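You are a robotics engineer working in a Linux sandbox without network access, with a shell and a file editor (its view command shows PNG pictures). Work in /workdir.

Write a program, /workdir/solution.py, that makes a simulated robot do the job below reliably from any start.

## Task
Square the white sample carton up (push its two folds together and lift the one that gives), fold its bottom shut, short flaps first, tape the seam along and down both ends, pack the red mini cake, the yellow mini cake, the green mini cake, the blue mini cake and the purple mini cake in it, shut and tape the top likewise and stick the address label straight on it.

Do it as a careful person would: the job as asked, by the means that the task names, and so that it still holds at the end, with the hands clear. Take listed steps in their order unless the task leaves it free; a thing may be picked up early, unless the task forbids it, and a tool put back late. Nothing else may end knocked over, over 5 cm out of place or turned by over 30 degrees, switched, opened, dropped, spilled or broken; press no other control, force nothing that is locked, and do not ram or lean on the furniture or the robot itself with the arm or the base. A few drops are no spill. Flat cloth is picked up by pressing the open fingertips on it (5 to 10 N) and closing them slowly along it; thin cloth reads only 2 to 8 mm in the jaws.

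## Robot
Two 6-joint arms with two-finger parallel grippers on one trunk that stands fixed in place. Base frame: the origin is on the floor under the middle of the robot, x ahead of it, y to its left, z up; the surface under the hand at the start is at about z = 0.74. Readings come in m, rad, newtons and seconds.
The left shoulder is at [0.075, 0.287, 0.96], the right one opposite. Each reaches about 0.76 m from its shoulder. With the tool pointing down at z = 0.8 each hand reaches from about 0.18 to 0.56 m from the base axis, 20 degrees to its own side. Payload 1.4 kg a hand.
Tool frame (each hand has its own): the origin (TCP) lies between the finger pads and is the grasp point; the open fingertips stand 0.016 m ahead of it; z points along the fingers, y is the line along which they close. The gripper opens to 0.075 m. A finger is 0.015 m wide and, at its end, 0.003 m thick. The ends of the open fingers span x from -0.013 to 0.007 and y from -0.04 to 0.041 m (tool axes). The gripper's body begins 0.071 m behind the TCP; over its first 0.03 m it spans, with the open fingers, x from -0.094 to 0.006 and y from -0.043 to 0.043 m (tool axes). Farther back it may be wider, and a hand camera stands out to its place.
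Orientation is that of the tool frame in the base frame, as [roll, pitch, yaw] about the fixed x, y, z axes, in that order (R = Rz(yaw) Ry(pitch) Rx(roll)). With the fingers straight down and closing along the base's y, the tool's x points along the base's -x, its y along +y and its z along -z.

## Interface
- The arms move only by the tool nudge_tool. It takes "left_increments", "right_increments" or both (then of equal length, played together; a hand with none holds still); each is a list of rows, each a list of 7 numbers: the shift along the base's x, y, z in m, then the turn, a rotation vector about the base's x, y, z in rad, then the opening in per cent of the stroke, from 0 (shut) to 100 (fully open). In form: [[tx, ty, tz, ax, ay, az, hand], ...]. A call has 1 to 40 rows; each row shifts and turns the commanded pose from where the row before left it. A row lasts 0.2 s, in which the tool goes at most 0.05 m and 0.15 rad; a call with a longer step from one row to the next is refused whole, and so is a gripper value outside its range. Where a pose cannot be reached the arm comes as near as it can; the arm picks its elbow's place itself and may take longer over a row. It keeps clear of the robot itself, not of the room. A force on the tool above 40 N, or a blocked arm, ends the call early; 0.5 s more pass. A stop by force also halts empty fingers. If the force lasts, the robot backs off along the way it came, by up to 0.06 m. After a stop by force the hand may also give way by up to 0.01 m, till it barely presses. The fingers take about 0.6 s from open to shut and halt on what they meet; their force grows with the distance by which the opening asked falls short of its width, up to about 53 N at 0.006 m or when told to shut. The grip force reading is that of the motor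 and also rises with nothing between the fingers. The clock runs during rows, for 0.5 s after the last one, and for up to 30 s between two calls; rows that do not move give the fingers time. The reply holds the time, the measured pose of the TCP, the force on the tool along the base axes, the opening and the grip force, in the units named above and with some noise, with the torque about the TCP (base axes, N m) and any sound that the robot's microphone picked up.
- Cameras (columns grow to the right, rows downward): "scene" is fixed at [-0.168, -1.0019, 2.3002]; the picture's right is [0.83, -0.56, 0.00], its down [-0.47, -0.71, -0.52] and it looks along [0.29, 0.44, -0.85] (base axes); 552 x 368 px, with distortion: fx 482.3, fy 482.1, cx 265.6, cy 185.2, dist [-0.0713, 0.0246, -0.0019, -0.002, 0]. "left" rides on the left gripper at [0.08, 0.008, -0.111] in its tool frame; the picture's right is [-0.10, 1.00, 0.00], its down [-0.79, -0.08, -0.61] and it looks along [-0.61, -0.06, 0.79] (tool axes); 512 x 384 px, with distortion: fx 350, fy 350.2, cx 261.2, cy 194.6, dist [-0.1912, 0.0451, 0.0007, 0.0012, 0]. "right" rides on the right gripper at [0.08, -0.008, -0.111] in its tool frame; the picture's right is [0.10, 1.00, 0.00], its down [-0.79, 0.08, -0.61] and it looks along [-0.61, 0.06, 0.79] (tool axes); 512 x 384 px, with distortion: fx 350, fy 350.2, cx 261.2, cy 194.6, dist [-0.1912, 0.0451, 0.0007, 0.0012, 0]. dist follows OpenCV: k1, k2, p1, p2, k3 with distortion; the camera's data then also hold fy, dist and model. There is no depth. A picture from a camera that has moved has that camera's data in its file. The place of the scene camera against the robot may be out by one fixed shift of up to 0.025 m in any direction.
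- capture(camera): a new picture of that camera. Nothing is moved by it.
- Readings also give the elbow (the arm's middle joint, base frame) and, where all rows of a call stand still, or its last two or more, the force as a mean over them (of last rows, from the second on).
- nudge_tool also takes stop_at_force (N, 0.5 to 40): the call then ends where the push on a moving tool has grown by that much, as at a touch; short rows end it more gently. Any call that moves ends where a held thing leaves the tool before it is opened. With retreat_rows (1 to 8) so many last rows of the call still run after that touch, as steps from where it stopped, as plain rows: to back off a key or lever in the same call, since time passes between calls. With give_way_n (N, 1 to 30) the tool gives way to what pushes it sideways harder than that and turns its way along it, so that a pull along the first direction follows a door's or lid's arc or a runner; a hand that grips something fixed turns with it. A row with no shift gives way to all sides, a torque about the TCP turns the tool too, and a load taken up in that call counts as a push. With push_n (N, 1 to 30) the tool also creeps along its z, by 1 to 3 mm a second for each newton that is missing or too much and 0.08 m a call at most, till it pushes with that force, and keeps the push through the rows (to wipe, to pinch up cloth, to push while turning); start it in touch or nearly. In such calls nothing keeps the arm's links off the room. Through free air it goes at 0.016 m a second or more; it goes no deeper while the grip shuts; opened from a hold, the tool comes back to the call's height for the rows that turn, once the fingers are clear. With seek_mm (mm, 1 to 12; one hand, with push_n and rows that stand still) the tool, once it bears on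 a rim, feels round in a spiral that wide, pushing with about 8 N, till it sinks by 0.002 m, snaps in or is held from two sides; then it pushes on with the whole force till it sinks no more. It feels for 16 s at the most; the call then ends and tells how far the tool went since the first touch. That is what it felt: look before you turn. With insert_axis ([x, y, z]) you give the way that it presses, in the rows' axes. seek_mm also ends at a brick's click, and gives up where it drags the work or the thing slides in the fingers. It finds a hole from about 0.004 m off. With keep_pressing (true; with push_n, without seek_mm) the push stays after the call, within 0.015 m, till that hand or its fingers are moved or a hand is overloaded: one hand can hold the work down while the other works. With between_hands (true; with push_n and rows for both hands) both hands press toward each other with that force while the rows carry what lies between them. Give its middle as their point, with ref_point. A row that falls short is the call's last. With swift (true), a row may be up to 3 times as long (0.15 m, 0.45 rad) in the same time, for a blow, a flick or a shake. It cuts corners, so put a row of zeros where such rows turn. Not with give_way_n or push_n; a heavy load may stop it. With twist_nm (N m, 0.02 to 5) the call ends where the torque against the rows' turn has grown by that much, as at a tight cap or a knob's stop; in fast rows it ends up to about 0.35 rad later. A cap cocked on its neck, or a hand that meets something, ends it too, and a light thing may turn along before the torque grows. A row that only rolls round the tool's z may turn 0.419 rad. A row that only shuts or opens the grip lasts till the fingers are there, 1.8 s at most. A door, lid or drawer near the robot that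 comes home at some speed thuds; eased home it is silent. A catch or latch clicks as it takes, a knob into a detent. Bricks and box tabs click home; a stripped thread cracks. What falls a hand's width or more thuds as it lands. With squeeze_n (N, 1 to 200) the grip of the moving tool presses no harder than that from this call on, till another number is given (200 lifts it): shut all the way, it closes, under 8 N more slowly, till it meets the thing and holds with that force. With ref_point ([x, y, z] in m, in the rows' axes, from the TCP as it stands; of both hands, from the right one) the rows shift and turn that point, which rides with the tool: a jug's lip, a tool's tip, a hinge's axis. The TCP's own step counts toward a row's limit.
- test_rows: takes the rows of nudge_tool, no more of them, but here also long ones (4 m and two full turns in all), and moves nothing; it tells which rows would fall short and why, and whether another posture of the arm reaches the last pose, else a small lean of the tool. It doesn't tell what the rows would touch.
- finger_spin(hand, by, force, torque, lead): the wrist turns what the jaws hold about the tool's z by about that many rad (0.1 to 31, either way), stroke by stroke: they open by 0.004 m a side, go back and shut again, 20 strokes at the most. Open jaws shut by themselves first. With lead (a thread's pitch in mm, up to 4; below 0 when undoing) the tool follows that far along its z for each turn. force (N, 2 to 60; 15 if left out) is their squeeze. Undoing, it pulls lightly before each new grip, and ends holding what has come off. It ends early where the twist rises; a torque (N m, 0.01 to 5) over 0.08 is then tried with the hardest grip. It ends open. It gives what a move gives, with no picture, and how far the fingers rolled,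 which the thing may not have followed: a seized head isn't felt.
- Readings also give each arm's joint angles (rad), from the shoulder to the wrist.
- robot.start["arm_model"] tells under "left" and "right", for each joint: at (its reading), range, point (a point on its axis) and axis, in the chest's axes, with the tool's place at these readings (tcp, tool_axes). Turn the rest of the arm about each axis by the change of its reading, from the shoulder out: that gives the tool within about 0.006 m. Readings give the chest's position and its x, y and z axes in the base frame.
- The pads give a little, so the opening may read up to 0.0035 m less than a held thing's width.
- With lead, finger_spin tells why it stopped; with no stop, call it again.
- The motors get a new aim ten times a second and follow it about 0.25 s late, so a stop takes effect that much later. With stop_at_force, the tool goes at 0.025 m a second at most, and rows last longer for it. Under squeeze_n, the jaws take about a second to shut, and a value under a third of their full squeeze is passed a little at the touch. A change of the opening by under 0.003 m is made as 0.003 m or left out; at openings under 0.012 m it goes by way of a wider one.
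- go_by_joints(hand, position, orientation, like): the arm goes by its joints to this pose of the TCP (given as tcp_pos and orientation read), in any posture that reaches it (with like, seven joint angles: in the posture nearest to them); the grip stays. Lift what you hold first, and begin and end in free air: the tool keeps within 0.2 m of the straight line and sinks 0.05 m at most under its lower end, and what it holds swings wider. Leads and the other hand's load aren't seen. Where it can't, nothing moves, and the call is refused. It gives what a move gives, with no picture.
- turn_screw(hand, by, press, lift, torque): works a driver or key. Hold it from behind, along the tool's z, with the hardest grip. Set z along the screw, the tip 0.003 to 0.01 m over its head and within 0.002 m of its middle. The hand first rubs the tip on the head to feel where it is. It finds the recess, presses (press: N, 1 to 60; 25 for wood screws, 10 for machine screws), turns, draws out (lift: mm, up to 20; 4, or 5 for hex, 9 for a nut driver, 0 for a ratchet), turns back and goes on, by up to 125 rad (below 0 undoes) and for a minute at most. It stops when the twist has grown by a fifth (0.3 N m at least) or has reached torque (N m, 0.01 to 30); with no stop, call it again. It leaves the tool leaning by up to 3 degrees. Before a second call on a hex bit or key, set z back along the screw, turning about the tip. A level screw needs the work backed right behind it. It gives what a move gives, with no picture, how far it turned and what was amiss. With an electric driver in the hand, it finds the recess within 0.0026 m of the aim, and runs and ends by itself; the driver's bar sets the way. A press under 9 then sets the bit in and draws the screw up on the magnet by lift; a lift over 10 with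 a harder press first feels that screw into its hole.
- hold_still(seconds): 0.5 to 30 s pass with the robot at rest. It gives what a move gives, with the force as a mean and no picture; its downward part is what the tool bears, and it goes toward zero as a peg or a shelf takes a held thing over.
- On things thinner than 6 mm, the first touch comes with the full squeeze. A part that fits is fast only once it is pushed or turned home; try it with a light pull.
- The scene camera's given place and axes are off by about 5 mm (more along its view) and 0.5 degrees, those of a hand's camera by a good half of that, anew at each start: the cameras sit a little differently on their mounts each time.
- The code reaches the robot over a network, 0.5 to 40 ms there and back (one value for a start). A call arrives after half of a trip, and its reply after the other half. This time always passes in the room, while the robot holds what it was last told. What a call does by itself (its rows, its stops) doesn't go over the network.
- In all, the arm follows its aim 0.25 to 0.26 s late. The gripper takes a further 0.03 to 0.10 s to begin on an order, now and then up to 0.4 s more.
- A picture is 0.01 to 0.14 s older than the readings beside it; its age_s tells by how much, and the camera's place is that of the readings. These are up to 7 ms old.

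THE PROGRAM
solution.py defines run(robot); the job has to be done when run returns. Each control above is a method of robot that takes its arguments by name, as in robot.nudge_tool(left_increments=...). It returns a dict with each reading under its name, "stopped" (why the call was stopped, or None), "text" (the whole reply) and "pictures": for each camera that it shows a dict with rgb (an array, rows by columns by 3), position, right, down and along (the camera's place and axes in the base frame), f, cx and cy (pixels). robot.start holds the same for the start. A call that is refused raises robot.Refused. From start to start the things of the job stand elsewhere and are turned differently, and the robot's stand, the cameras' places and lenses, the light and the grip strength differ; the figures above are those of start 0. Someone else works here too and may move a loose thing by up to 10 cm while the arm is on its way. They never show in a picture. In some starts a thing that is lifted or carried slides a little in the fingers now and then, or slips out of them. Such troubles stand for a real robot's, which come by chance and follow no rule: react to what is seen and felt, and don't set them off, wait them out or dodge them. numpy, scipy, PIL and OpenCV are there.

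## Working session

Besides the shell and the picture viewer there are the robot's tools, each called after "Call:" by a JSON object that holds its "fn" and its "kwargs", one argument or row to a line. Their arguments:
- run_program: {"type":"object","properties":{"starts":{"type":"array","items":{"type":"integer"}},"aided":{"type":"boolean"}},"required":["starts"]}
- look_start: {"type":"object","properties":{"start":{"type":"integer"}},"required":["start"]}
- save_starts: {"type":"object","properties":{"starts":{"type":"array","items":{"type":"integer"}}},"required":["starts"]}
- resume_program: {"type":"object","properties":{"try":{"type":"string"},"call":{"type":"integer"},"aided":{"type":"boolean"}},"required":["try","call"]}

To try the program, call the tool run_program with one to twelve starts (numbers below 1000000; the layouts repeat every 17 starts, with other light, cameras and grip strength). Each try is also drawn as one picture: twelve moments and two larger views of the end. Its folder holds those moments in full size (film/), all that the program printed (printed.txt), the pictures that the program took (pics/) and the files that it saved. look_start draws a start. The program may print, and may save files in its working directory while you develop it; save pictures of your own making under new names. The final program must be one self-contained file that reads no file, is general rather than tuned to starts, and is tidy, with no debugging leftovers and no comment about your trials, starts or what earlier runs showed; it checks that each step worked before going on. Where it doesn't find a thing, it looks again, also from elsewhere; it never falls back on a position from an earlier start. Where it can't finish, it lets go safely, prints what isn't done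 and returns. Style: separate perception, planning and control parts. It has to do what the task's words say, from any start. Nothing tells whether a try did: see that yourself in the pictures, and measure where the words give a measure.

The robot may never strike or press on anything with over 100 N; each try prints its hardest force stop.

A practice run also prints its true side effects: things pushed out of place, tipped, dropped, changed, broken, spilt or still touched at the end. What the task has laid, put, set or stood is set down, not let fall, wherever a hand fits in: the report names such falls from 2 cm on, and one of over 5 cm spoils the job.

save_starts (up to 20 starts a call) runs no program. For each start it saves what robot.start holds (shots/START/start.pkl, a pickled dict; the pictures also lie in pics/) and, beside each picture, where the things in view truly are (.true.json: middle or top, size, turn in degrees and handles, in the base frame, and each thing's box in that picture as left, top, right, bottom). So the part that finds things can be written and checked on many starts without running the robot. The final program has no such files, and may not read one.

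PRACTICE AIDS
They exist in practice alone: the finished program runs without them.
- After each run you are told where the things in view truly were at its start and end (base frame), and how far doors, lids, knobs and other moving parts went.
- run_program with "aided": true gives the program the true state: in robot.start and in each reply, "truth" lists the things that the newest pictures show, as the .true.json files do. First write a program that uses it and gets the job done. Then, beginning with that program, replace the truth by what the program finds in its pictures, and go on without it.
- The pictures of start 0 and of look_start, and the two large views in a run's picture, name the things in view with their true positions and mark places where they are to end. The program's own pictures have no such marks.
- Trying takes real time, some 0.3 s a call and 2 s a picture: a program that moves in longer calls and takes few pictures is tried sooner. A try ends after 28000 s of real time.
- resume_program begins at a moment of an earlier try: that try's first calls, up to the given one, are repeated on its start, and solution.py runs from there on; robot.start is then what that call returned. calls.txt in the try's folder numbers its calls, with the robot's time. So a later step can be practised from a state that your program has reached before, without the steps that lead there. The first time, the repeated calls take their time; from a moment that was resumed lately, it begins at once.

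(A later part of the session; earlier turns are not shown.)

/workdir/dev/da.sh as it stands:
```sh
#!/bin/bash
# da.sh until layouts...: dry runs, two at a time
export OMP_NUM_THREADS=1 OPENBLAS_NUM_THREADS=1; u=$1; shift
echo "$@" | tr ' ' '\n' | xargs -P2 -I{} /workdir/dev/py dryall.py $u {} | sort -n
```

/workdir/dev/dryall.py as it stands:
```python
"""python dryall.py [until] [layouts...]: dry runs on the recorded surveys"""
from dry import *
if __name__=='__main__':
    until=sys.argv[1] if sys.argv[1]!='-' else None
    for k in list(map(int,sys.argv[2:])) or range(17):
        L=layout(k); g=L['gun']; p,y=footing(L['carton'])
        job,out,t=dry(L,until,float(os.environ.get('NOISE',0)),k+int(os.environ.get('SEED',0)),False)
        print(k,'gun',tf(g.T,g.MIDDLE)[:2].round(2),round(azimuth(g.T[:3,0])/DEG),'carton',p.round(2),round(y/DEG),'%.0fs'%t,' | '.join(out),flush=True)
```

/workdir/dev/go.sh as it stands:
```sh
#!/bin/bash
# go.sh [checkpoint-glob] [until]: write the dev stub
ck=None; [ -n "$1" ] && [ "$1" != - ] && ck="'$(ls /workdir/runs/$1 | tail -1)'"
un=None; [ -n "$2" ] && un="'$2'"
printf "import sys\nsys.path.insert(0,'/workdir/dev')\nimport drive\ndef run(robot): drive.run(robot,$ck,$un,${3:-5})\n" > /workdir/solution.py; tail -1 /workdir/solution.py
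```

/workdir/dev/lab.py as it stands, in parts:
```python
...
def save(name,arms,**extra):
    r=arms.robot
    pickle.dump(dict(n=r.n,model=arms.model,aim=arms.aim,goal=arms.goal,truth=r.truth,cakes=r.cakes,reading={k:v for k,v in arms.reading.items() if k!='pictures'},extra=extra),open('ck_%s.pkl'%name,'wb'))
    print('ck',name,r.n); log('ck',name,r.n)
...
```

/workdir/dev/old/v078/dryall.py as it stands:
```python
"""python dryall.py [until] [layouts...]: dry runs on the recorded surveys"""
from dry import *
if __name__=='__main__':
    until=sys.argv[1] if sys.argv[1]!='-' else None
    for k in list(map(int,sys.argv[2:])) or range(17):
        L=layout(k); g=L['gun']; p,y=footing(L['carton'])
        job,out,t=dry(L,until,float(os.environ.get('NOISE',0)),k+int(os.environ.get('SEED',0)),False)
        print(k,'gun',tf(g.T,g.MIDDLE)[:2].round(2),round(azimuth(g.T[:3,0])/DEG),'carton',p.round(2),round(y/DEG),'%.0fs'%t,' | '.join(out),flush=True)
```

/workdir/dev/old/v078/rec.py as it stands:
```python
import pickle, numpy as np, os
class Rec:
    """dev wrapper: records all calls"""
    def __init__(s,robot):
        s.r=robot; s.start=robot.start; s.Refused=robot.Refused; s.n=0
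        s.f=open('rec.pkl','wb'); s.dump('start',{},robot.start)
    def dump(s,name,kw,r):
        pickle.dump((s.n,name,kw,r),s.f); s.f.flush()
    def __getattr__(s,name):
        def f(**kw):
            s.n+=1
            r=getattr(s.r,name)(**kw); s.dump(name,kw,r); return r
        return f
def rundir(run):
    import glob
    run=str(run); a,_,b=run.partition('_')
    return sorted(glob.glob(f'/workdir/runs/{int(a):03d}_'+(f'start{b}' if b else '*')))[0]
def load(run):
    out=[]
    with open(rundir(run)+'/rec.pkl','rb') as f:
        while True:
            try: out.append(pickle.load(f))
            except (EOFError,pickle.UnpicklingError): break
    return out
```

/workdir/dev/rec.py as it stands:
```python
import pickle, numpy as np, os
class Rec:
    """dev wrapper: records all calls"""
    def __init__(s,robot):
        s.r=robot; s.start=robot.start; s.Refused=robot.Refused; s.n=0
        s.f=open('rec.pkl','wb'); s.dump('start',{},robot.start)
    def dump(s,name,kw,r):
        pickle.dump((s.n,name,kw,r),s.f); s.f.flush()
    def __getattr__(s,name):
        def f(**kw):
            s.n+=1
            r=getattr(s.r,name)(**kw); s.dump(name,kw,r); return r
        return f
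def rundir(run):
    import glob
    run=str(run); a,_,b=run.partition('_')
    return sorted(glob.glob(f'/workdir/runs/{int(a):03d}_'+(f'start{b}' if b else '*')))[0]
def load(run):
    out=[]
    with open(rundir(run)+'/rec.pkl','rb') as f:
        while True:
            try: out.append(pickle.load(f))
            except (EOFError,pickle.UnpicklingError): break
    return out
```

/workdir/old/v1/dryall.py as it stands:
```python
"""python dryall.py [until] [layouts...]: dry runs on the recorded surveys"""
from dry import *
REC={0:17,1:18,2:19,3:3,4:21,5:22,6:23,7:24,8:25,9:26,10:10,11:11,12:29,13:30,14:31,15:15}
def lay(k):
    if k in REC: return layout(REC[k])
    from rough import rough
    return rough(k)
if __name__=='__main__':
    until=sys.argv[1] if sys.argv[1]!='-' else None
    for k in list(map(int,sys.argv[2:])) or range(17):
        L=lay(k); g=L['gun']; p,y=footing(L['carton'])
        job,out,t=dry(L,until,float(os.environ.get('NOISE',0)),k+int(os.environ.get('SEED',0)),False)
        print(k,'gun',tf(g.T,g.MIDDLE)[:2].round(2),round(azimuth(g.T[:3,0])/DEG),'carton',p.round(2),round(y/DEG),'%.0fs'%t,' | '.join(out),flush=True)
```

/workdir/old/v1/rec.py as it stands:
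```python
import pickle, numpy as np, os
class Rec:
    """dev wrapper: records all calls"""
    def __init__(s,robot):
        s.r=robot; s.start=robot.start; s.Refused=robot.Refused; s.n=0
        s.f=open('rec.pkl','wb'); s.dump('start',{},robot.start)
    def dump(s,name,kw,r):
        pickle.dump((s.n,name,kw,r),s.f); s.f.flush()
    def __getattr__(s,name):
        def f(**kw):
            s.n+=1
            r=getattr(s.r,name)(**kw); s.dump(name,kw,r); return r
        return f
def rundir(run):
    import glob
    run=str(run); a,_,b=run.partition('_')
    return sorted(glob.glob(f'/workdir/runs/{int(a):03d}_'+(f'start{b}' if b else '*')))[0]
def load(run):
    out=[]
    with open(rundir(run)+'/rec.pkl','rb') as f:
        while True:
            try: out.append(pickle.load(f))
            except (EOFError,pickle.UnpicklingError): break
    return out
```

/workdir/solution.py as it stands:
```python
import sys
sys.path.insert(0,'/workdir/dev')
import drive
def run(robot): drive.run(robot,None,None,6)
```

```bash
cd /workdir/dev; sed -n 110,240p things.py; cat finders.py
```

```text
    def points(self, count=7):
        """Points on the outlines of the walls and flaps."""
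        outline = np.array([(0, y, z) for y in np.linspace(-1, 1, count) for z in (-1, 0, 1)])
        return np.concatenate([tf(block.T, outline * block.half) for block in self.blocks()])


def on_table(place, yaw=0.0, height=0.0):
    return pose((place[0], place[1], TABLE_Z + height), rz(yaw))


def lying(yaw):
    """Axes of a carton that lies on a long wall with its working end toward the robot."""
    return rz(yaw) @ rx(PI / 2)


def lying_carton(place, yaw, shear, flaps=None):
    """A carton on its long wall, the middle of that wall at the place."""
    middle = vec(np.sin(shear) * WIDTH / 2, CARD / 2 + max(0.003, np.cos(shear) * WIDTH / 2), 0)
    return Carton(pose((place[0], place[1], TABLE_Z), lying(yaw)) @ pose(middle), flaps, shear)


def footing(carton):
    """Place and yaw of the wall on which a carton lies."""
    return carton.at(-np.sin(carton.shear) * WIDTH / 2, 0, 0)[:2], azimuth(carton.T[:3, 0])


def ready_to_pack(site):
    """A carton that stands on its shut bottom with its long flaps spread."""
    return Carton(site @ pose(TOP * EZ, rx(PI))).closed().other_end().folded({key: -25 * DEG for key in LONG_FLAPS})


class Gun(Thing):
    """The tape gun's frame lies in its roller, x from the handle to the roller, y toward the roll and z along the roller."""
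    MASS, CENTRE, MIDDLE = 0.42, vec(-0.125, 0.045, 0), vec(-0.1415, 0.0505, 0)
    AXLE, ROLLER, HALF_WIDTH, SIZE, THICKNESS = vec(-0.1045, 0.059, 0), 0.012, 0.029, 0.16, 0.012
    BALLS = np.vstack([balls((0, 0, -0.015), (0, 0, 0.015), 0.015, 2), balls((-0.03, 0.012, 0), (-0.055, 0.015, 0), 0.027, 2),
                       [np.r_[vec(-0.1045, 0.059, 0) + 0.031 * heading(a), 0.029] for a in np.arange(8) * PI / 4],
                       balls((-0.15, 0.005, -0.011), (-0.15, 0.09, -0.011), 0.018, 3), balls((-0.17, 0.032, 0), (-0.283, 0.032, 0), 0.017, 5)])

    @classmethod
    def lying_at(cls, place, yaw):
        return cls(on_table(place, yaw, cls.HALF_WIDTH) @ pose(-cls.MIDDLE))

    def points(self):
        return tf(self.T, [(x, y, z) for z in (-0.025, 0.025) for x, y in (
            (0.012, 0), (-0.02, 0.04), (-0.06, -0.005), (-0.06, 0.09), (-0.1045, 0.113), (-0.15, 0.095), (-0.15, 0), (-0.22, 0.032), (-0.295, 0.032))])

    def blocks(self):
        return [Block(self.T, (-0.158, -0.05), (0.0, 0.113), (-0.029, 0.029)), Block(self.T, (-0.06, 0.012), (-0.012, 0.04), (-0.029, 0.029)),
                Block(self.T, (-0.295, -0.15), (0.021, 0.043), (-0.029, 0.017))]

    def solids(self):
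        axle = self.T @ pose(self.AXLE)
        return [Block(self.T, (-0.293, -0.166), (0.023, 0.043), (-0.016, 0.016), "red"),
                Drum(axle, 0.036, (0.02, 0.0235), "red"), Drum(axle, 0.054, (-0.025, 0.023), "brown")]


class GunNose(Gun):
    """The front of the gun as it shows from below: the tape on its way from the roll to the roller."""
    MIDDLE, SIZE = vec(-0.04, 0.01, 0), 0.065

    def solids(self):
        tape = (-0.022, 0.026)
        return [Block(self.T, (-0.007, 0.013), (-0.015, 0.005), tape, "brown"), Drum(self.T @ pose(self.AXLE), 0.054, tape, "brown"),
                Block(self.T @ pose(R=rz(28 * DEG)), (-0.012, -0.011), (-0.006, 0.09), tape, "brown")]


class Cake(Thing):
    """A mini cake; its frame lies in the middle of its base."""
    RADIUS, HEIGHT, MIDDLE, SIZE, TURN = 0.0275, 0.04, vec(0, 0, 0.02), 0.06, 0
    MASS, CENTRE, THICKNESS = 0.015, MIDDLE, 0.03
    BALLS = np.array([np.r_[0.009 * heading(a)[:2], 0.02, 0.02] for a in np.arange(4) * PI / 2])

    def __init__(self, T, colour):
        super().__init__(T)
        self.colour = colour

    def blocks(self):
        return [Drum(self.T, self.RADIUS, (0, self.HEIGHT))]

    def solids(self):
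        return [Drum(self.T, 0.0255, (0.026, 0.037), self.colour), Drum(self.T, 0.008, (0.03, 0.0372), self.colour),
                Drum(self.T, 0.0272, (0.009, 0.027), "white")]


class Feeder(Thing):
    """The label feeder; its frame lies in the middle of the label, x from the free end inward."""
    LABEL, OVERHANG, HEIGHT, MIDDLE = vec(0.114, 0.076), 0.025, 0.075, vec(0.02, 0, -0.02)

    def blocks(self):
        return [Block(self.T, (-0.033, 0.087), (-0.06, 0.06), (-self.HEIGHT, 0)), self.solids()[1]]

    def solids(self):
        return [Block(self.T, (-0.026, 0.081), (-0.058, 0.058), (-self.HEIGHT, -0.001), "black"),
                Block(self.T, (-0.057, 0.057), (-0.038, 0.038), (-0.0005, 0), "white")]


class Bench(Thing):
    """The table top; its frame lies on the near edge, x inward."""

    def inside(self, points):
        """How far points lie behind the near edge."""
        return tf(inv(self.T), points)[..., 0]

    def blocks(self):
        return [Block(self.T, (0.68, 1), (-1, 1), (0, 0.2))]


class Board(Thing):
    """The board with the instructions; its frame lies in the middle of its foot, x away from the robot."""

    def blocks(self):
        return [Block(self.T @ pose(R=ry(12 * DEG)), (0, 0.2), (-0.23, 0.23), (-0.1, 0.33))]


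def carried(T, spheres):
    return np.c_[tf(T, spheres[:, :3]), spheres[:, 3]]


def separation(a, b):
    """How far apart two places of a thing are, with turns counted in."""
    return norm(a.middle - b.middle) + 0.1 * norm(difference(a.T, b.T)[3:])


def stands_at(thing, site, distance, angle):
    off = difference(thing.T, site)
    return norm(off[:2]) < distance and abs(off[5]) < angle
from things import *


# =====================================================================================
# Perception: finding the things
# =====================================================================================
COLOURS = ("red", "yellow", "green", "blue", "purple")
HUES = {"red": (0, 14, 0.5), "brown": (30, 9, 0.56), "yellow": (47, 9, 0.56), "green": (100, 32, 0.3),
        "blue": (225, 18, 0.52), "purple": (302, 26, 0.33), "wood": (35, 14, 0.18)}
WOOD = vec(0.96, 0.85, 0.72)
SOUGHT = {"gun": Gun.lying_at((0, 0), 0), "carton": lying_carton((0, 0), -PI / 2, FLAT), "feeder": Feeder(on_table((0, 0), 0, Feeder.HEIGHT)),
          **{colour: Cake(on_table((0, 0)), colour) for colour in COLOURS}}


class Palette:
    """What white looks like to a hand's camera, and which of its pixels the open gripper covers."""

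    def __init__(self, views):
        grid = plane_grid(on_table((0, 0)), (0.3, 0.7), (-0.8, 0.4), 0.01)
        rgb = np.concatenate([view.sample(view.rgb, view.project(grid)).reshape(-1, 3) for view in views]) + 1.0
        r, g, b = np.log(rgb).T
        self.white = np.median(rgb[(rgb[:, 0] > 100) & (np.abs(r - b - 0.32) < 0.17) & (2 * g > r + b)], 0) / WOOD
        value = np.sort([(view.rgb / self.white).max(2) for view in views], 0)
        dark = cv2.morphologyEx(((value[-2] < 0.5) & (value[-4] < 0.4)).astype(np.uint8), cv2.MORPH_CLOSE, np.ones((15, 15)))
        self.gripper = cv2.dilate(dark, np.ones((9, 9))) > 0


class Evidence:
    """What the pixels of a view say about colours and edges. Dark pixels on the spheres (of the other arm) say nothing."""

    def __init__(self, view, palette, spheres=None, on_wood=None):
        self.view, self.maps = view, {}
        self.rgb = cv2.GaussianBlur((view.rgb / palette.white).astype(np.float32), (0, 0), 0.7)
        height, width = self.rgb.shape[:2]
        pixels = np.mgrid[1.5:height:4, 1.5:width:4][::-1].transpose(1, 2, 0)
        rays = view.rays(pixels.reshape(-1, 2))
        rays /= np.linalg.norm(rays, axis=1)[:, None]

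        def as_image(values):
            return cv2.resize(values.reshape(pixels.shape[:2]).astype(np.float32), (width, height))

        hidden = palette.gripper
        if spheres is not None:
            centres, radii = spheres[0][0] - view.eye, spheres[1] + 0.008
            behind = (rays @ centres.T > np.sqrt(np.maximum((centres ** 2).sum(1) - radii ** 2, 0))).any(1)
            hidden = hidden | (cv2.dilate(as_image(behind) * (self.rgb.max(2) < 0.5), np.ones((9, 9))) > 0)
        self.known = np.pad(~hidden[3:-3, 3:-3], 3).astype(np.float32)
        ground = view.eye + rays * ((TABLE_Z - view.eye[2]) / np.minimum(rays[:, 2:], -1e-6))
        self.on_wood = 1.0 if on_wood is None else as_image(on_wood(ground))

    def colour(self, name):
        """An image that is 1 where the view speaks for this colour and -1 where it speaks against it."""
        if name not in self.maps:
            hue, saturation, value = cv2.split(cv2.cvtColor(self.rgb, cv2.COLOR_RGB2HSV))
            if name == "white":
                pale = saturation < 0.18
                verdict = np.where(pale, 0.15 + 0.85 * self.on_wood, np.minimum(self.colour("brown"), 0)) * (value > 0.28)
            elif name == "black":
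                verdict = np.where((value < 0.45) & (saturation * value < 0.15), 1, -1)
            else:
                middle, spread, least = HUES[name]
                verdict = np.where((np.abs(wrap(hue - middle, 360)) < spread) & (saturation > least) & (saturation * value > 0.07), 1, -1)
            self.maps[name] = (verdict * self.known).astype(np.float32)
        return self.maps[name]

    def shades(self, blur):
        """Brightness, warmth and greenness, blurred."""
        if blur not in self.maps:
            mixture = np.array([[0.3, 0.4, 0.3], [1.5, 0, -1.5], [-0.75, 1.5, -0.75]], np.float32)
            self.maps[blur] = cv2.GaussianBlur(cv2.transform(np.log(self.rgb + 0.08), mixture), (0, 0), blur)
        return self.maps[blur]

    def colour_at(self, name, points):
        """The verdicts on a colour at points given by (row, column, xyz)."""
        return self.view.sample(self.colour(name), self.view.project(points))

    def edges_at(self, pieces, blur):
        """How clearly pieces of edge, given by (row, column, end, xyz), show; below 0 where they do not."""
        ends = self.view.project(pieces).astype(np.float32)
        first, along = ends[:, :, 0], ends[:, :, 1] - ends[:, :, 0]
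        across = along[..., ::-1] * np.float32([1, -1]) * (blur / (np.linalg.norm(along, axis=-1, keepdims=True) + 1e-6))
        spots = [first + part * along for part in (0.15, 0.5, 0.85)]
        steps = np.array([self.view.sample(self.shades(blur), uv + across) - self.view.sample(self.shades(blur), uv - across) for uv in spots])
        contrast = np.maximum(np.linalg.norm(steps.mean(0), axis=-1) - 0.7 * np.sqrt(steps.var(0).sum(-1)), 0)
        return (contrast / (contrast + 0.12) - 0.2) * self.view.sample(self.known, spots[0]) * self.view.sample(self.known, spots[2])


class Outline:
    """Spots on the faces and pieces of the edges of a thing that can be seen from an eye."""
    EDGE_WIDTH = 0.04

    def __init__(self, thing, eye, solids=None, count=26):
        solids = solids or thing.solids()
        step = 2 * thing.SIZE / count
        screen = pose(thing.middle, frame(thing.middle - eye, x=(0.31, 0.53, 0.17)))
        rays = plane_grid(screen, (-thing.SIZE, thing.SIZE), (-thing.SIZE, thing.SIZE), step).reshape(-1, 3) - eye
        pieces = np.concatenate([solid.edges() for solid in solids])
        reach = np.array([solid.hit(eye, np.r_[rays, pieces.mean(1) - eye]) for solid in solids])
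        nearest, colours = reach.min(0), np.array([solid.colour for solid in solids])[reach[:, :len(rays)].argmin(0)]
        self.pieces, nearest = pieces[nearest[len(rays):] > 0.998], nearest[:len(rays)]
        self.spots = {colour: eye + rays[chosen] * nearest[chosen, None] for colour in set(colours)
                      for chosen in [(colours == colour) & np.isfinite(nearest)] if chosen.any()}
        self.area = step ** 2
        ends = (self.pieces - eye) @ screen[:3, :3]
        ends = ends[..., :2] / ends[..., 2:]
        length = np.linalg.norm(ends[:, 1] - ends[:, 0], axis=1) + 1e-9
        along, offset = (ends[:, 1] - ends[:, 0]) / length[:, None], ends.mean(1)[:, None] - ends.mean(1)
        overlap = ((along @ along.T) ** 8 * np.exp(-((offset * along[:, ::-1] * (1, -1)).sum(2) / 0.012) ** 2)
                   * np.maximum(1 - np.abs((offset * along).sum(2)) / length, 0))
        self.edge_areas = self.EDGE_WIDTH * np.minimum(length * norm(thing.middle - eye), 0.04) / np.maximum(overlap.sum(1), 1)

    def agreement(self, evidence, moves, blur=None):
        """For each of the moves, the area (m2) of the thing that the evidence then speaks for; with a blur, edges count too."""
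        def after(points):
            return (points.reshape(-1, 3) @ moves[:, :3, :3].transpose(0, 2, 1) + moves[:, None, :3, 3]).reshape(len(moves), *points.shape)

        total = self.area * sum(evidence.colour_at(colour, after(spots)).sum(1) for colour, spots in self.spots.items())
        if blur and len(self.pieces):
            total = total + evidence.edges_at(after(self.pieces), blur) @ self.edge_areas
        return total


def slides(about, xs, ys, angles):
    """All moves along the table by these shifts and turns."""
    x, y, angle = (values.ravel() for values in np.meshgrid(xs, ys, angles))
    moves = np.tile(np.eye(4), (len(x), 1, 1))
    moves[:, :3, :3] = turns(2, angle)
    moves[:, :3, 3] = about - moves[:, :3, :3] @ about + np.c_[x, y, 0 * x]
    return moves


def around(reach, step):
    return np.arange(-round(reach / step), round(reach / step) + 1) * step


def agreement(thing, evidences, blur, moves=np.eye(4)[None]):
    solids = thing.solids()
    return sum(Outline(thing, evidence.view.eye, solids).agreement(evidence, moves, blur) for evidence in evidences)


def nudged(thing, evidences, step, blur):
    """The thing slid to the nearest place where it agrees best with the pictures."""
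    for _ in range(3):
        steps = around(2 * step, step)
        moves = slides(thing.middle, steps, steps, steps / (0.6 * thing.SIZE) if thing.TURN else [0])
        last, thing = thing, thing.moved_to(moves[agreement(thing, evidences, blur, moves).argmax()] @ thing.T)
        if separation(last, thing) < 1.9 * step:
            break
    return thing


def rough_places(thing, evidences, reach, turn, count, eye=None, free=None):
    """The likeliest distinct places of a thing, by colours alone, within a reach (x, y) and a turn of where it is thought to be."""
    step = 0.008 + 0.04 * thing.SIZE
    moves = slides(thing.middle, around(reach[0], step), around(reach[1], step), around(turn, step / (0.6 * thing.SIZE)))
    if free:
        moves = moves[free((moves @ np.r_[thing.middle, 1])[:, :3])]
    scores = np.zeros(len(moves))
    for evidence in evidences:
        outline = Outline(thing, evidence.view.eye if eye is None else eye, count=18)
        shown = np.flatnonzero(evidence.view.shows(evidence.view.project((moves @ np.r_[thing.middle, 1])[:, :3]), -80))
        for chosen in np.array_split(shown, len(shown) // 2000 + 1) if len(shown) else ():
            scores[chosen] += outline.agreement(evidence, moves[chosen])
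    marks, places = np.concatenate([moves @ np.r_[thing.middle + 0.5 * thing.SIZE * side * EX, 1] for side in (-1, 1)], 1), []
    for _ in range(count):
        places.append(thing.moved_to(moves[scores.argmax()] @ thing.T))
        scores[np.linalg.norm(marks - marks[scores.argmax()], axis=1) < 3 * step] = -9
    return places


def likeness(thing, evidences, shown=0.6):
    """The share of a thing's surface that has its colours, of what the pictures show; that counts as no less than `shown` of one view."""
    spots = [(evidence, colour, points[None]) for evidence in evidences for colour, points in Outline(thing, evidence.view.eye).spots.items()]
    fitting = np.concatenate([evidence.colour_at(colour, points)[0] > 0 for evidence, colour, points in spots])
    visible = sum(evidence.view.sample(evidence.known, evidence.view.project(points)).sum() for evidence, _, points in spots)
    return fitting.sum() / max(visible, shown * len(fitting) / len(evidences))


def find(thing, evidences, reach=0.12, turn=35 * DEG, shown=0.6):
    """A rigid thing near where it is thought to be, or None."""
    found = rough_places(thing, evidences, (reach, reach), min(turn, thing.TURN), 2)
    for step, blur in ((0.004, 3), (0.001, 1.2)):
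        found = [nudged(thing, evidences, step, blur) for thing in found]
    thing = max(found, key=lambda thing: agreement(thing, evidences, 1.2))
    return thing if likeness(thing, evidences, shown) > 0.6 else None


def find_nose(nose, grip, evidences):
    """The nose of the gun in the hand, or None. Between the fingers the gun may lean about their closing line, and slide."""
    for reach, step, blur in ((0.03, 0.003, 3), (0.004, 0.001, 1.2)):
        plane = nose.T @ pose(grip[:3, 3], rx(PI / 2))
        moves = plane @ slides(vec(0, 0, 0), around(reach, step), [0], around(reach, step) / grip[0, 3]) @ inv(plane)
        nose = nose.moved_to(moves[agreement(nose, evidences, blur, moves).argmax()] @ nose.T)
    return nose if likeness(nose, evidences, 0.3) > 0.6 else None


def seam_offset(carton, evidences):
    """How far to the side of its known place the right end of the seam shows, which is the camera's own error."""
    seen = nudged(nudged(carton, evidences, 0.002, 2), evidences, 0.001, 1.3)
    return np.clip(tf(inv(carton.T), seen.at(END, 0, 0))[1], -0.006, 0.006) * carton.T[:3, 1]


def reshaped(carton, expected, evidences, reach, turn, step, blur):
    """The carton with the shear and the flap angles, within a reach of its own, that agree best with the pictures."""
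    def worth(variant):
        surprise = sum(abs(variant.flaps[key] - expected.flaps[key]) for key in variant.flaps) + abs(variant.shear - expected.shear)
        return agreement(variant, evidences, blur) - 0.002 * surprise

    if carton.shut:
        return nudged(carton.closed(), evidences, step, blur)
    shears = np.unique(np.minimum(carton.shear + around(reach / 2.5, turn / 1.5), FLAT))
    carton = max((nudged(carton.sheared(shear), evidences, step, blur) for shear in shears), key=worth)
    for key in () if carton.shear > 60 * DEG else LONG_FLAPS + SHORT_FLAPS:
        angles = np.unique(np.clip(carton.flaps[key] + around(reach, turn), -60 * DEG, (80 if key in LONG_FLAPS else 104) * DEG))
        carton = max((carton.folded({key: angle}) for angle in angles), key=worth)
    return nudged(carton, evidences, step, blur)


def find_carton(guesses, evidences):
    """The carton, starting from guesses of its state; the first is the likeliest."""
    results = []
    for guess in guesses:
        found = [nudged(carton, evidences, 0.006, 4) for carton in [guess] + rough_places(guess, evidences, (0.13, 0.13), 35 * DEG, 2)]
        carton = max(found, key=lambda carton: agreement(carton, evidences, 4))
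        for reach, turn, step, blur in ((48, 8, 0.004, 3), (32, 4, 0.002, 2), (4, 2, 0.001, 1.3)):
            carton = reshaped(carton, guess, evidences, reach * DEG, turn * DEG, step, blur)
        results.append(carton)
    return max(results, key=lambda carton: agreement(carton, evidences, 1.3) + 0.005 * (carton is results[0])
               + 0.05 * carton.shut * taped_share(carton, evidences, -0.115, 0.115))


def find_border(evidences, T, reach, turn, half_length, inner, outer):
    """The frame, near T, of a straight border on the table with one colour (name, sign) behind it and another before it."""
    moves = T @ slides(vec(0, 0, 0), around(reach[0], 0.005), around(reach[1], 0.02), around(turn, 0.004 / half_length))
    band = np.array([(x, y, 0, 1) for x in (0.003, 0.012, 0.03) for y in np.linspace(-half_length, half_length, 14)])
    scores = 0
    for (colour, sign), side in ((inner, 1), (outer, -1)):
        points = ((band * (side, 1, 1, 1)) @ moves.transpose(0, 2, 1))[..., :3]
        scores = scores + sign * np.tanh(sum(evidence.colour_at(colour, points) for evidence in evidences) / 2).sum(1)
    return moves[scores.argmax()]


def showing(evidences, point):
    return [evidence for evidence in evidences if evidence.view.shows(evidence.view.project(point), -30)]


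def has_left(thing, evidence):
    """Whether bare wood shows where a thing is thought to be."""
    spots = Outline(thing, evidence.view.eye).spots
    return np.concatenate([(evidence.colour_at("wood", points[None]) > 0) & (evidence.colour_at(colour, points[None]) < 0)
                           for colour, points in spots.items()], 1).mean() > 0.6


def edge_fit(thing, evidences):
    """How clearly, on average, the edges of a thing show at about the place where it is thought to be; near 0 if it is not there."""
    thing, total, shown = nudged(thing, evidences, 0.002, 3), 0, 0
    for evidence in evidences:
        outline = Outline(thing, evidence.view.eye)
        clearness = evidence.edges_at(outline.pieces[None], 2)[0]
        total, shown = total + clearness @ outline.edge_areas, shown + (clearness != 0) @ outline.edge_areas
    return total / max(shown, 0.02)


def find_moved(things, evidences):
    """Those of the named things that have left their places and show elsewhere."""
    moved_things = {}
    for name, thing in things.items():
        views = [evidence for evidence in evidences if has_left(thing, evidence)]
        found = find(thing, views, shown=0.8) if views else None
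        if found and separation(found, thing) > 0.02:
            moved_things[name] = found
    return moved_things


def stays(thing, evidences):
    """Whether what little the pictures show of a thing is where it is thought to be."""
    return likeness(thing, evidences, 0.05) > 0.6


def find_anywhere(thing, evidences, bench, others):
    """A rigid thing anywhere on the bench beside the other things, from views of the whole table, or None."""
    def free(points):
        return np.all([np.abs(bench.inside(points) - 0.3) < 0.3] + [block.distance(points) > 0.018 for other in others for block in other.blocks()], 0)

    thing = thing.moved_to(shifted(thing.T, np.r_[vec(0.48, -0.2) - thing.middle[:2], 0]))
    places = rough_places(thing, evidences, (0.32, 0.68), thing.TURN, 3 if thing.TURN else 6, thing.middle + 2 * EZ, free)
    found = [find(place, showing(evidences, place.middle), 0.02, 10 * DEG) for place in places if showing(evidences, place.middle)]
    return max((thing for thing in found if thing and free(thing.middle)),
               key=lambda thing: agreement(thing, showing(evidences, thing.middle), 1.2), default=None)


def find_things(evidences):
    """Whatever views of the whole table show of the things as they are laid out for the job."""
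    bench = Bench(find_border(evidences, on_table((0.28, -0.2)), (0.2, 0), 16 * DEG, 0.55, ("wood", 1), ("wood", -1)))
    board = Board(find_border(evidences, bench.T @ pose((0.52, 0, 0)), (0.08, 0.22), 12 * DEG, 0.2, ("white", 1), ("wood", 1)))
    things = {"bench": bench, "board": board}
    for name, thing in SOUGHT.items():
        thing = find_anywhere(thing, evidences, bench, things.values())
        if thing:
            things[name] = thing
    return things


def share(colour, evidences, T, x_range, y_range):
    """The share of a rectangle in the xy plane of T that has the colour, in the view from its z side that shows most of that.
    Up to half of the rectangle may be hidden."""
    grid = plane_grid(T, x_range, y_range, 0.003)
    return max([(evidence.colour_at(colour, grid) > 0).mean() / max(evidence.view.sample(evidence.known, evidence.view.project(grid)).mean(), 0.5)
                for evidence in evidences if unit(evidence.view.eye - T[:3, 3]) @ T[:3, 2] > 0.2], default=0)


def holds(carton, colour, evidences):
    """Whether the top of a cake shows inside the open carton."""
    return share(colour, evidences, carton.T @ pose((FLOOR + 0.035) * EZ), (-0.115, 0.115), (-0.08, 0.08)) > 0.015


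def taped_share(carton, evidences, first, last):
    """The share of the seam between two places along it on which tape shows."""
    return share("brown", evidences, carton.T @ pose(TOP * EZ), (first, last), (-0.007, 0.008))


def taped_depth(carton, evidences, side):
    """How far the tape reaches down an end wall."""
    wall = carton.T @ pose((side * END, 0, TOP), frame(side * EX, x=-EZ))
    depths = np.arange(0.015, 0.05, 0.003)
    return next((depth for depth in depths if share("brown", evidences, wall, (depth, depth + 0.001), (-0.05, 0.05)) < 0.25), depths[-1])
```

```bash
cd /workdir/dev; export OMP_NUM_THREADS=1 OPENBLAS_NUM_THREADS=1; grep -v "heard: rip" ../runs/087_start293/log.txt | sed -n 14,32p | cut -c1-230; cat > /tmp/a.py <<'E'
from rec import *
np.set_printoptions(precision=3,suppress=True,linewidth=200)
for n,name,kw,r in load('87_293'):
    if 256<=n<=268:
        g=[t for t in r.get('truth',[]) if 'gun' in t['name']]
        print(n,name,r.get('time'),r.get('right_grip_width'),r.get('right_grip_force'),r.get('stopped'),r.get('heard'),g and {k:np.round(v,3).tolist() for k,v in g[0].items() if k in('centre','yaw','tilt','size')})
        if g: last=g[0]
print(last)
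E
./py /tmp/a.py; ls ../runs/087_start293/pics/*.png | tail -42 | xargs -n1 basename | tr '\n' ' '; ls ../runs/087_start293/ck*| tail -4
```

```text
SEE 142 stand_up at [ 0.413 -0.22   0.877] yaw -68.9 z[ 0. -0.  1.] shear 5.3 LRNF 2 0 0 8 / 0 0 0 0 off -37 -0 1.1 like 0.96 ERR -5 -4 0.9 z0 sh0.4 fl 2 0 -0 2
DONE 142 upend t=234 real=527 cpu=57
SEE 154 spread at [ 0.451 -0.22   0.877] yaw -59.0 z[0. 0. 1.] shear 0.0 LRNF 2 2 -29 -23 / 0 0 0 0 off 1 0 0.0 like 0.98 ERR -7 -5 -0.7 z0 sh-0.2 fl 2 2 -0 -1
SEE 172 fold_alone at [ 0.448 -0.215  0.877] yaw -56.7 z[0. 0. 1.] shear 0.0 LRNF 0 56 -29 -23 / 0 0 0 0 off -3 5 2.3 like 0.93 ERR -6 -5 0.7 z0 sh-0.9 fl 0 1 -0 -1
TEXT 181 stopped in row 1 (right hand): the held thing left the tool; the commanded pose is now the measured one
SEE 192 crease at [ 0.447 -0.217  0.877] yaw -57.5 z[0. 0. 1.] shear 1.3 LRNF 0 102 -29 -23 / 0 0 0 0 off -1 -2 -0.8 like 0.96 ERR -6 -5 0.1 z0 sh-1.0 fl 0 1 -0 -1
SEE 222 fold_far_flap at [ 0.44  -0.217  0.877] yaw -54.0 z[0. 0. 1.] shear 2.7 LRNF 87 90 -29 50 / 0 0 0 0 off -7 -0 3.4 like 0.86 ERR -5 -4 0.8 z0 sh0.4 fl 1 1 -1 -1
SEE 240 fold_alone at [ 0.444 -0.211  0.877] yaw -56.3 z[0. 0. 1.] shear 1.3 LRNF 89 90 52 46 / 0 0 0 0 off 4 6 -2.3 like 0.91 ERR -6 -4 -0.3 z0 sh-0.1 fl 1 2 -0 1
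THING 243 gun off -3 1 0.0 like 0.97 ERR -6 -2 1.0
STAYS 0.76
LIFT 251 right gun width 0.0218
SIGHT 256 [-1.959  0.003 -2.378] like 0.94 true [-1.968 -5.628 -0.436] gap 0.044
HOLD -5.9
TEXT 261 heard: thud
TEXT 261 stopped in row 5 (right hand): the held thing left the tool; the commanded pose is now the measured one
HEARD 261 thud
BEYOND
TROUBLE 261 an arm was stopped on its way: stopped in row 5 (right hand): the held thing left the tool; the commanded pose is now the measured one < close:287 tape:90 tape:338 travel:91
RECOVER 262
256 capture None None None None None {'centre': [0.598, -0.428, 1.131], 'size': [0.307, 0.125, 0.058], 'yaw': 122.0, 'tilt': 90}
257 nudge_tool 459.6 0.0218 59.6 None None {'centre': [0.598, -0.428, 1.131], 'size': [0.307, 0.125, 0.058], 'yaw': 122.0, 'tilt': 90}
258 nudge_tool 460.5 0.0218 58.9 None None {'centre': [0.598, -0.428, 1.131], 'size': [0.307, 0.125, 0.058], 'yaw': 122.0, 'tilt': 90}
259 nudge_tool 461.4 0.0218 59.3 None None {'centre': [0.598, -0.428, 1.131], 'size': [0.307, 0.125, 0.058], 'yaw': 122.0, 'tilt': 90}
260 nudge_tool 464.3 0.0218 59.4 None None {'centre': [0.598, -0.428, 1.131], 'size': [0.307, 0.125, 0.058], 'yaw': 122.0, 'tilt': 90}
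261 nudge_tool 467.1 0.0 45.4 stopped in row 5 (right hand): the held thing left the tool; the commanded pose is now the measured one thud []
262 capture None None None None None {'centre': [0.701, -0.571, 0.789], 'size': [0.307, 0.125, 0.058], 'yaw': 123.0, 'tilt': 90}
263 nudge_tool 467.8 0.0 44.9 None None {'centre': [0.701, -0.571, 0.789], 'size': [0.307, 0.125, 0.058], 'yaw': 123.0, 'tilt': 90}
264 nudge_tool 468.5 0.0 44.8 None None {'centre': [0.701, -0.571, 0.789], 'size': [0.307, 0.125, 0.058], 'yaw': 123.0, 'tilt': 90}
265 nudge_tool 469.6 0.0 45.5 None None {'centre': [0.701, -0.571, 0.789], 'size': [0.307, 0.125, 0.058], 'yaw': 123.0, 'tilt': 90}
266 nudge_tool 470.8 0.0 45.1 None None {'centre': [0.701, -0.571, 0.789], 'size': [0.307, 0.125, 0.058], 'yaw': 123.0, 'tilt': 90}
267 nudge_tool 472.1 0.0 45.6 None None {'centre': [0.701, -0.571, 0.789], 'size': [0.307, 0.125, 0.058], 'yaw': 123.0, 'tilt': 90}
268 nudge_tool 472.8 0.0 45.6 None None {'centre': [0.701, -0.571, 0.789], 'size': [0.307, 0.125, 0.058], 'yaw': 123.0, 'tilt': 90}
{'name': 'red tape gun', 'centre': [0.701, -0.571, 0.789], 'size': [0.307, 0.125, 0.058], 'yaw': 123.0, 'tilt': 90, 'foot_top_z': [0.676, 0.903], 'handles': [[0.752, -0.649, 0.772]]}
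381_left.png 385_right.png 389_left.png 394_right.png 398_left.png 402_right.png 403_scene.png 416_left.png 417_right.png 421_left.png 425_right.png 430_left.png 434_right.png 438_left.png 442_right.png 447_left.png 451_right.png 452_scene.png 465_left.png 466_right.png 470_left.png 474_right.png 479_left.png 483_right.png 487_left.png 491_right.png 495_left.png 500_right.png 501_scene.png 514_left.png 515_right.png 519_left.png 523_right.png 527_left.png 532_right.png 536_left.png 540_right.png 544_left.png 548_right.png 549_scene.png 562_left.png 563_right.png ../runs/087_start293/ck_374_bottom.pkl
../runs/087_start293/ck_421_bottom.pkl
../runs/087_start293/ck_468_bottom.pkl
../runs/087_start293/ck_515_bottom.pkl
```

```bash
cd /workdir/runs/087_start293/pics; python3 - <<'E'
from PIL import Image
fs=['403_scene','425_right','442_right','447_left']
import glob
g=sorted(glob.glob('2[6-9]*_right.png')); print(g)
fs[3]=g[1][:-4]
W=Image.new('RGB',(640*2,480*2))
for i,f in enumerate(fs):
    im=Image.open(f+'.png').convert('RGB')
    if 'scene' in f: im=im.crop((230,120,510,330))
    W.paste(im.resize((640,480),Image.LANCZOS),(640*(i%2),480*(i//2)))
W.save('/workdir/tmp/m.png')
E
```

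```text
['277_right.png', '280_right.png', '283_right.png']
```

View /workdir/tmp/m.png

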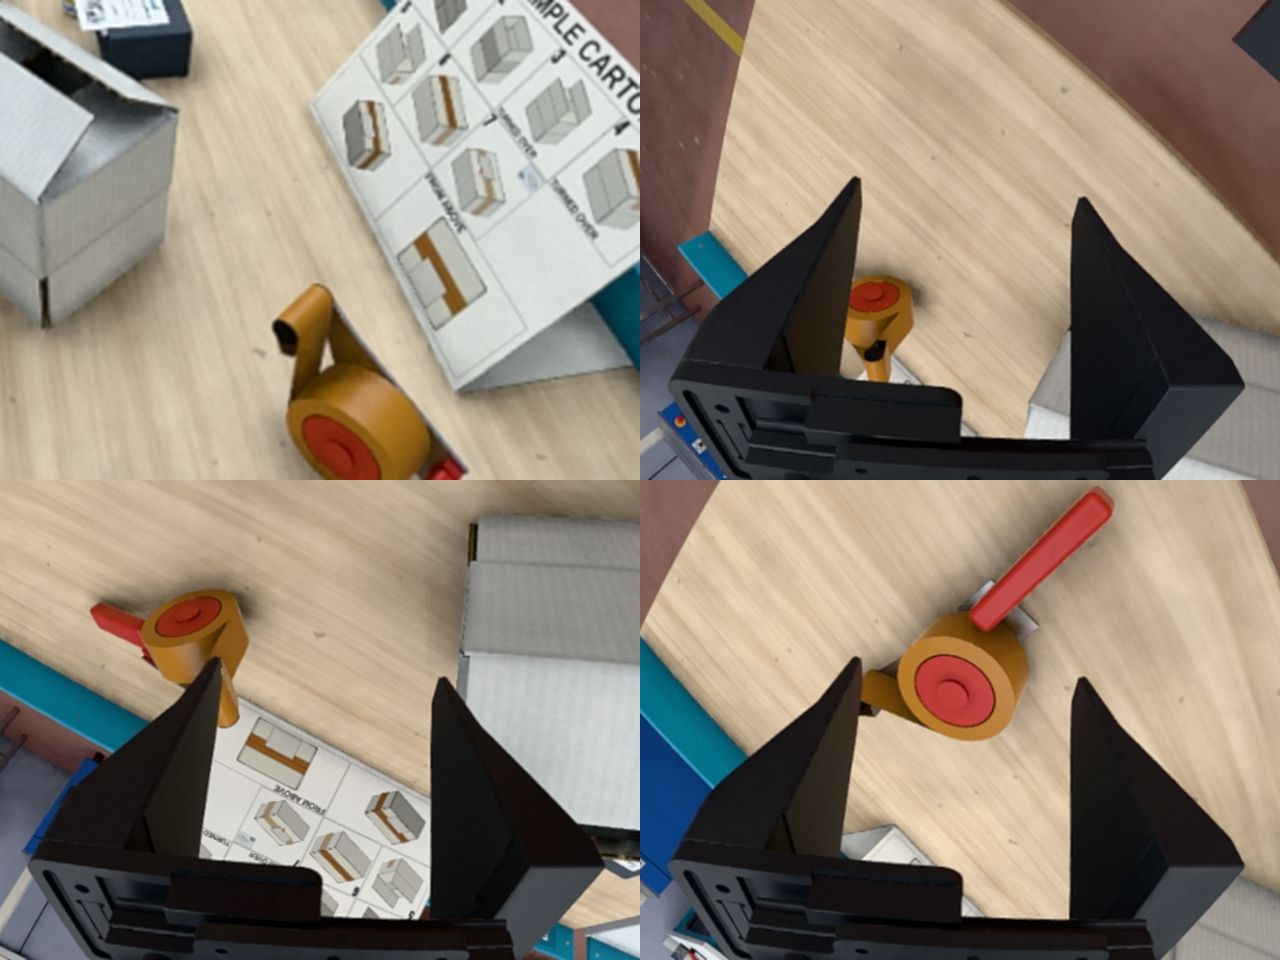

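```bash
cd /workdir/dev; export OMP_NUM_THREADS=1 OPENBLAS_NUM_THREADS=1; LOW=.03 ./da.sh - 0 3 8 15; ./go.sh - "" 8
```

```text
0 gun [ 0.4  -0.65] 4 carton [ 0.36 -0.23] -110 996s 
3 gun [ 0.46 -0.62] 13 carton [ 0.37 -0.21] -87 981s 
8 gun [ 0.37 -0.71] -4 carton [ 0.4  -0.33] -112 1015s 
15 gun [ 0.51 -0.54] 1 carton [ 0.31 -0.2 ] -96 970s 
def run(robot): drive.run(robot,None,None,8)
```

Call:
{"fn": "run_program", "kwargs": {
  "starts": [305,306,307,308,309,310,311,312,316,318,320,323],
  "aided": true
}}

```text
start 305: the program ran to its end; ended at 1402 s after 766 calls; force stops 0; side effects: none; picture: runs/088_start305/film.png
truly, at the start (base frame, m): white sample carton middle [0.49, -0.29, 0.742], turned -87.0 degrees; mini cake middle [0.456, 0.11, 0.76], turned -114.0 degrees; white sample carton inside top [0.446, -0.292, 0.828], turned -87.0 degrees; mini cake middle [0.398, -0.107, 0.76], turned -101.0 degrees; mini cake middle [0.483, 0.245, 0.76], turned -121.0 degrees; mini cake middle [0.393, 0.022, 0.76], turned -87.0 degrees; mini cake middle [0.512, -0.111, 0.76], turned 98.0 degrees; address label middle [0.589, 0.03, 0.815], turned -69.0 degrees; white sample carton left bottom flap middle [0.398, -0.26, 0.749], turned to 0.0 degrees (shut 90.0, open 0.0); white sample carton front bottom flap middle [0.396, -0.295, 0.742], turned to 0.0 degrees (shut 90.0, open 0.0); white sample carton left wall middle [0.488, -0.255, 0.749], turned to 2.0 degrees (shut 90.0, open 0.0); white sample carton back bottom flap middle [0.407, -0.465, 0.752], turned to 0.0 degrees (shut 90.0, open 0.0); white sample carton left top flap middle [0.578, -0.249, 0.749], turned to 0.0 degrees (shut 90.0, open 0.0); white sample carton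 front top flap middle [0.584, -0.284, 0.742], turned to 0.0 degrees (shut 90.0, open 0.0); white sample carton right bottom flap middle [0.413, -0.5, 0.745], turned to -0.0 degrees (shut 90.0, open 0.0); white sample carton back wall middle [0.5, -0.459, 0.752], turned to 178.0 degrees (shut 90.0, open 0.0)
truly, at the end (base frame, m): white sample carton middle [0.523, -0.167, 0.792], turned -54.0 degrees; address label middle [0.447, -0.209, 0.845], turned -143.0 degrees; white sample carton back top flap middle [0.418, -0.245, 0.843], turned to 90.2 degrees (shut 90.0, open 0.0); white sample carton back wall middle [0.383, -0.271, 0.792], turned to 90.5 degrees (shut 90.0, open 0.0); white sample carton right top flap middle [0.499, -0.283, 0.839], turned to 90.0 degrees (shut 90.0, open 0.0); white sample carton left top flap middle [0.407, -0.156, 0.839], turned to 90.0 degrees (shut 90.0, open 0.0); white sample carton right wall middle [0.525, -0.317, 0.792], turned to 89.5 degrees (shut 90.0, open 0.0); white sample carton front top flap middle [0.488, -0.193, 0.843], turned to 90.2 degrees (shut 90.0, open 0.0)
truly, parts that move: white sample carton left bottom flap turns from 90 (shut) to 0 (open) degrees: 0 at the start, -0.4 to 103.7 on the way, 89.7 at the end; white sample carton front bottom flap turns from 90 (shut) to 0 (open) degrees: 0 at the start, -53.2 to 90.3 on the way, 90 at the end; white sample carton left wall turns from 90 (shut) to 0 (open) degrees: 2 at the start, 2 to 135 on the way, 89.5 at the end; white sample carton back bottom flap turns from 90 (shut) to 0 (open) degrees: 0 at the start, -42.8 to 90.3 on the way, 90 at the end; white sample carton left top flap turns from 90 (shut) to 0 (open) degrees: 0 at the start, 0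 to 99.9 on the way, 90 at the end; white sample carton front top flap turns from 90 (shut) to 0 (open) degrees: 0 at the start, -42.7 to 90.3 on the way, 90.2 at the end; white sample carton right bottom flap turns from 90 (shut) to 0 (open) degrees: -0 at the start, -0 to 150.3 on the way, 89.7 at the end; white sample carton back wall turns from 90 (shut) to 0 (open) degrees: 178 at the start, 45 to 178 on the way, 90.5 at the end
reached end

start 306: the program ran to its end; ended at 1364 s after 772 calls; force stops 0; side effects: none; picture: runs/088_start306/film.png
truly, at the start (base frame, m): white sample carton middle [0.352, -0.234, 0.742], turned -110.0 degrees; mini cake middle [0.302, 0.277, 0.76], turned -38.0 degrees; white sample carton inside top [0.311, -0.218, 0.828], turned -110.0 degrees; mini cake middle [0.262, 0.041, 0.76], turned -45.0 degrees; mini cake middle [0.376, -0.052, 0.76], turned 84.0 degrees; mini cake middle [0.437, 0.163, 0.76], turned -39.0 degrees; mini cake middle [0.333, 0.132, 0.76], turned -127.0 degrees; address label middle [0.555, -0.042, 0.815], turned -113.0 degrees; white sample carton left wall middle [0.365, -0.201, 0.749], turned to 2.0 degrees (shut 90.0, open 0.0); white sample carton left bottom flap middle [0.28, -0.17, 0.749], turned to 0.0 degrees (shut 90.0, open 0.0); white sample carton front bottom flap middle [0.264, -0.201, 0.742], turned to 0.0 degrees (shut 90.0, open 0.0); white sample carton left top flap middle [0.449, -0.232, 0.749], turned to 0.0 degrees (shut 90.0, open 0.0); white sample carton front top flap middle [0.44, -0.267, 0.742], turned to 0.0 degrees (shut 90.0, open 0.0); white sample carton back wall middle [0.293, -0.393, 0.752], turned to 178.0 degrees (shut 90.0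, open 0.0); white sample carton back bottom flap middle [0.205, -0.36, 0.752], turned to 0.0 degrees (shut 90.0, open 0.0); white sample carton back top flap middle [0.381, -0.426, 0.752], turned to 0.0 degrees (shut 90.0, open 0.0)
truly, at the end (base frame, m): white sample carton middle [0.507, -0.174, 0.792], turned -54.0 degrees; address label middle [0.45, -0.195, 0.845], turned -142.0 degrees; white sample carton back top flap middle [0.403, -0.252, 0.843], turned to 90.2 degrees (shut 90.0, open 0.0); white sample carton back wall middle [0.368, -0.278, 0.792], turned to 90.7 degrees (shut 90.0, open 0.0); white sample carton right top flap middle [0.483, -0.289, 0.839], turned to 90.0 degrees (shut 90.0, open 0.0); red tape gun middle [0.398, -0.654, 0.769], turned 3.0 degrees; white sample carton left top flap middle [0.391, -0.162, 0.839], turned to 90.0 degrees (shut 90.0, open 0.0); white sample carton right wall middle [0.509, -0.324, 0.792], turned to 89.3 degrees (shut 90.0, open 0.0); white sample carton front top flap middle [0.472, -0.199, 0.843], turned to 90.2 degrees (shut 90.0, open 0.0)
truly, parts that move: white sample carton left wall turns from 90 (shut) to 0 (open) degrees: 2 at the start, 2 to 135 on the way, 89.3 at the end; white sample carton left bottom flap turns from 90 (shut) to 0 (open) degrees: 0 at the start, -0.5 to 101.4 on the way, 89.7 at the end; white sample carton front bottom flap turns from 90 (shut) to 0 (open) degrees: 0 at the start, -52.7 to 90.3 on the way, 90 at the end; white sample carton left top flap turns from 90 (shut) to 0 (open) degrees: 0 at the start, -2 to 100.5 on the way, 90 at the end; white sample carton front top flap turns from 90 (shut) to 0 (open) degrees: 0 at the start, -52.5 to 90.3 on the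 way, 90.2 at the end; white sample carton back wall turns from 90 (shut) to 0 (open) degrees: 178 at the start, 45 to 178 on the way, 90.7 at the end; white sample carton back bottom flap turns from 90 (shut) to 0 (open) degrees: 0 at the start, -43 to 90.3 on the way, 90 at the end; white sample carton back top flap turns from 90 (shut) to 0 (open) degrees: 0 at the start, -52.6 to 90.3 on the way, 90.2 at the end
reached end

start 307: the program ran to its end; ended at 1447 s after 813 calls; force stops 0; side effects: none; picture: runs/088_start307/film.png
truly, at the start (base frame, m): white sample carton middle [0.523, -0.15, 0.742], turned -87.0 degrees; mini cake middle [0.572, 0.283, 0.76], turned 4.0 degrees; white sample carton inside top [0.479, -0.153, 0.828], turned -87.0 degrees; mini cake middle [0.436, 0.159, 0.76], turned -23.0 degrees; mini cake middle [0.446, 0.062, 0.76], turned -95.0 degrees; mini cake middle [0.595, 0.198, 0.76], turned -27.0 degrees; mini cake middle [0.588, 0.034, 0.76], turned -5.0 degrees; address label middle [0.712, 0.004, 0.815], turned -69.0 degrees; white sample carton left bottom flap middle [0.431, -0.12, 0.749], turned to 0.0 degrees (shut 90.0, open 0.0); white sample carton front bottom flap middle [0.429, -0.156, 0.742], turned to 0.0 degrees (shut 90.0, open 0.0); white sample carton left wall middle [0.521, -0.115, 0.749], turned to 2.0 degrees (shut 90.0, open 0.0); white sample carton back bottom flap middle [0.439, -0.325, 0.752], turned to 0.0 degrees (shut 90.0, open 0.0); white sample carton right bottom flap middle [0.445, -0.36, 0.745], turned to -0.0 degrees (shut 90.0, open 0.0); white sample carton back wall middle [0.532, -0.32, 0.752], turned to 178.0 degrees (shut 90.0, open 0.0); white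 sample carton left top flap middle [0.611, -0.11, 0.749], turned to 0.0 degrees (shut 90.0, open 0.0); white sample carton front top flap middle [0.617, -0.145, 0.742], turned to 0.0 degrees (shut 90.0, open 0.0)
truly, at the end (base frame, m): white sample carton middle [0.522, -0.17, 0.792], turned -53.0 degrees; address label middle [0.442, -0.207, 0.845], turned -141.0 degrees; white sample carton back top flap middle [0.419, -0.249, 0.843], turned to 90.2 degrees (shut 90.0, open 0.0); white sample carton back wall middle [0.384, -0.275, 0.792], turned to 90.1 degrees (shut 90.0, open 0.0); white sample carton right top flap middle [0.501, -0.285, 0.839], turned to 90.0 degrees (shut 90.0, open 0.0); white sample carton left top flap middle [0.406, -0.16, 0.839], turned to 90.0 degrees (shut 90.0, open 0.0); white sample carton right wall middle [0.527, -0.319, 0.792], turned to 89.9 degrees (shut 90.0, open 0.0); white sample carton front top flap middle [0.488, -0.196, 0.843], turned to 90.2 degrees (shut 90.0, open 0.0)
truly, parts that move: white sample carton left bottom flap turns from 90 (shut) to 0 (open) degrees: 0 at the start, 0 to 102.5 on the way, 89.7 at the end; white sample carton front bottom flap turns from 90 (shut) to 0 (open) degrees: 0 at the start, -53.1 to 90.3 on the way, 90 at the end; white sample carton left wall turns from 90 (shut) to 0 (open) degrees: 2 at the start, 2 to 135 on the way, 89.9 at the end; white sample carton back bottom flap turns from 90 (shut) to 0 (open) degrees: 0 at the start, -52.2 to 90.3 on the way, 90 at the end; white sample carton right bottom flap turns from 90 (shut) to 0 (open) degrees: -0 at the start, -1.3 to 155.4 on the way, 89.7 at the end; white sample carton back wall turns from 90 (shut) to 0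 (open) degrees: 178 at the start, 45 to 178 on the way, 90.1 at the end; white sample carton left top flap turns from 90 (shut) to 0 (open) degrees: 0 at the start, 0 to 102.4 on the way, 90 at the end; white sample carton front top flap turns from 90 (shut) to 0 (open) degrees: 0 at the start, -42.9 to 90.3 on the way, 90.2 at the end
Trouble: an arm was stopped: stopped in row 6 (right hand): the held thing left the tool; the commanded pose is now the measured one.
reached end

start 308: the program ran to its end; ended at 1284 s after 720 calls; force stops 0; side effects: none; picture: runs/088_start308/film.png
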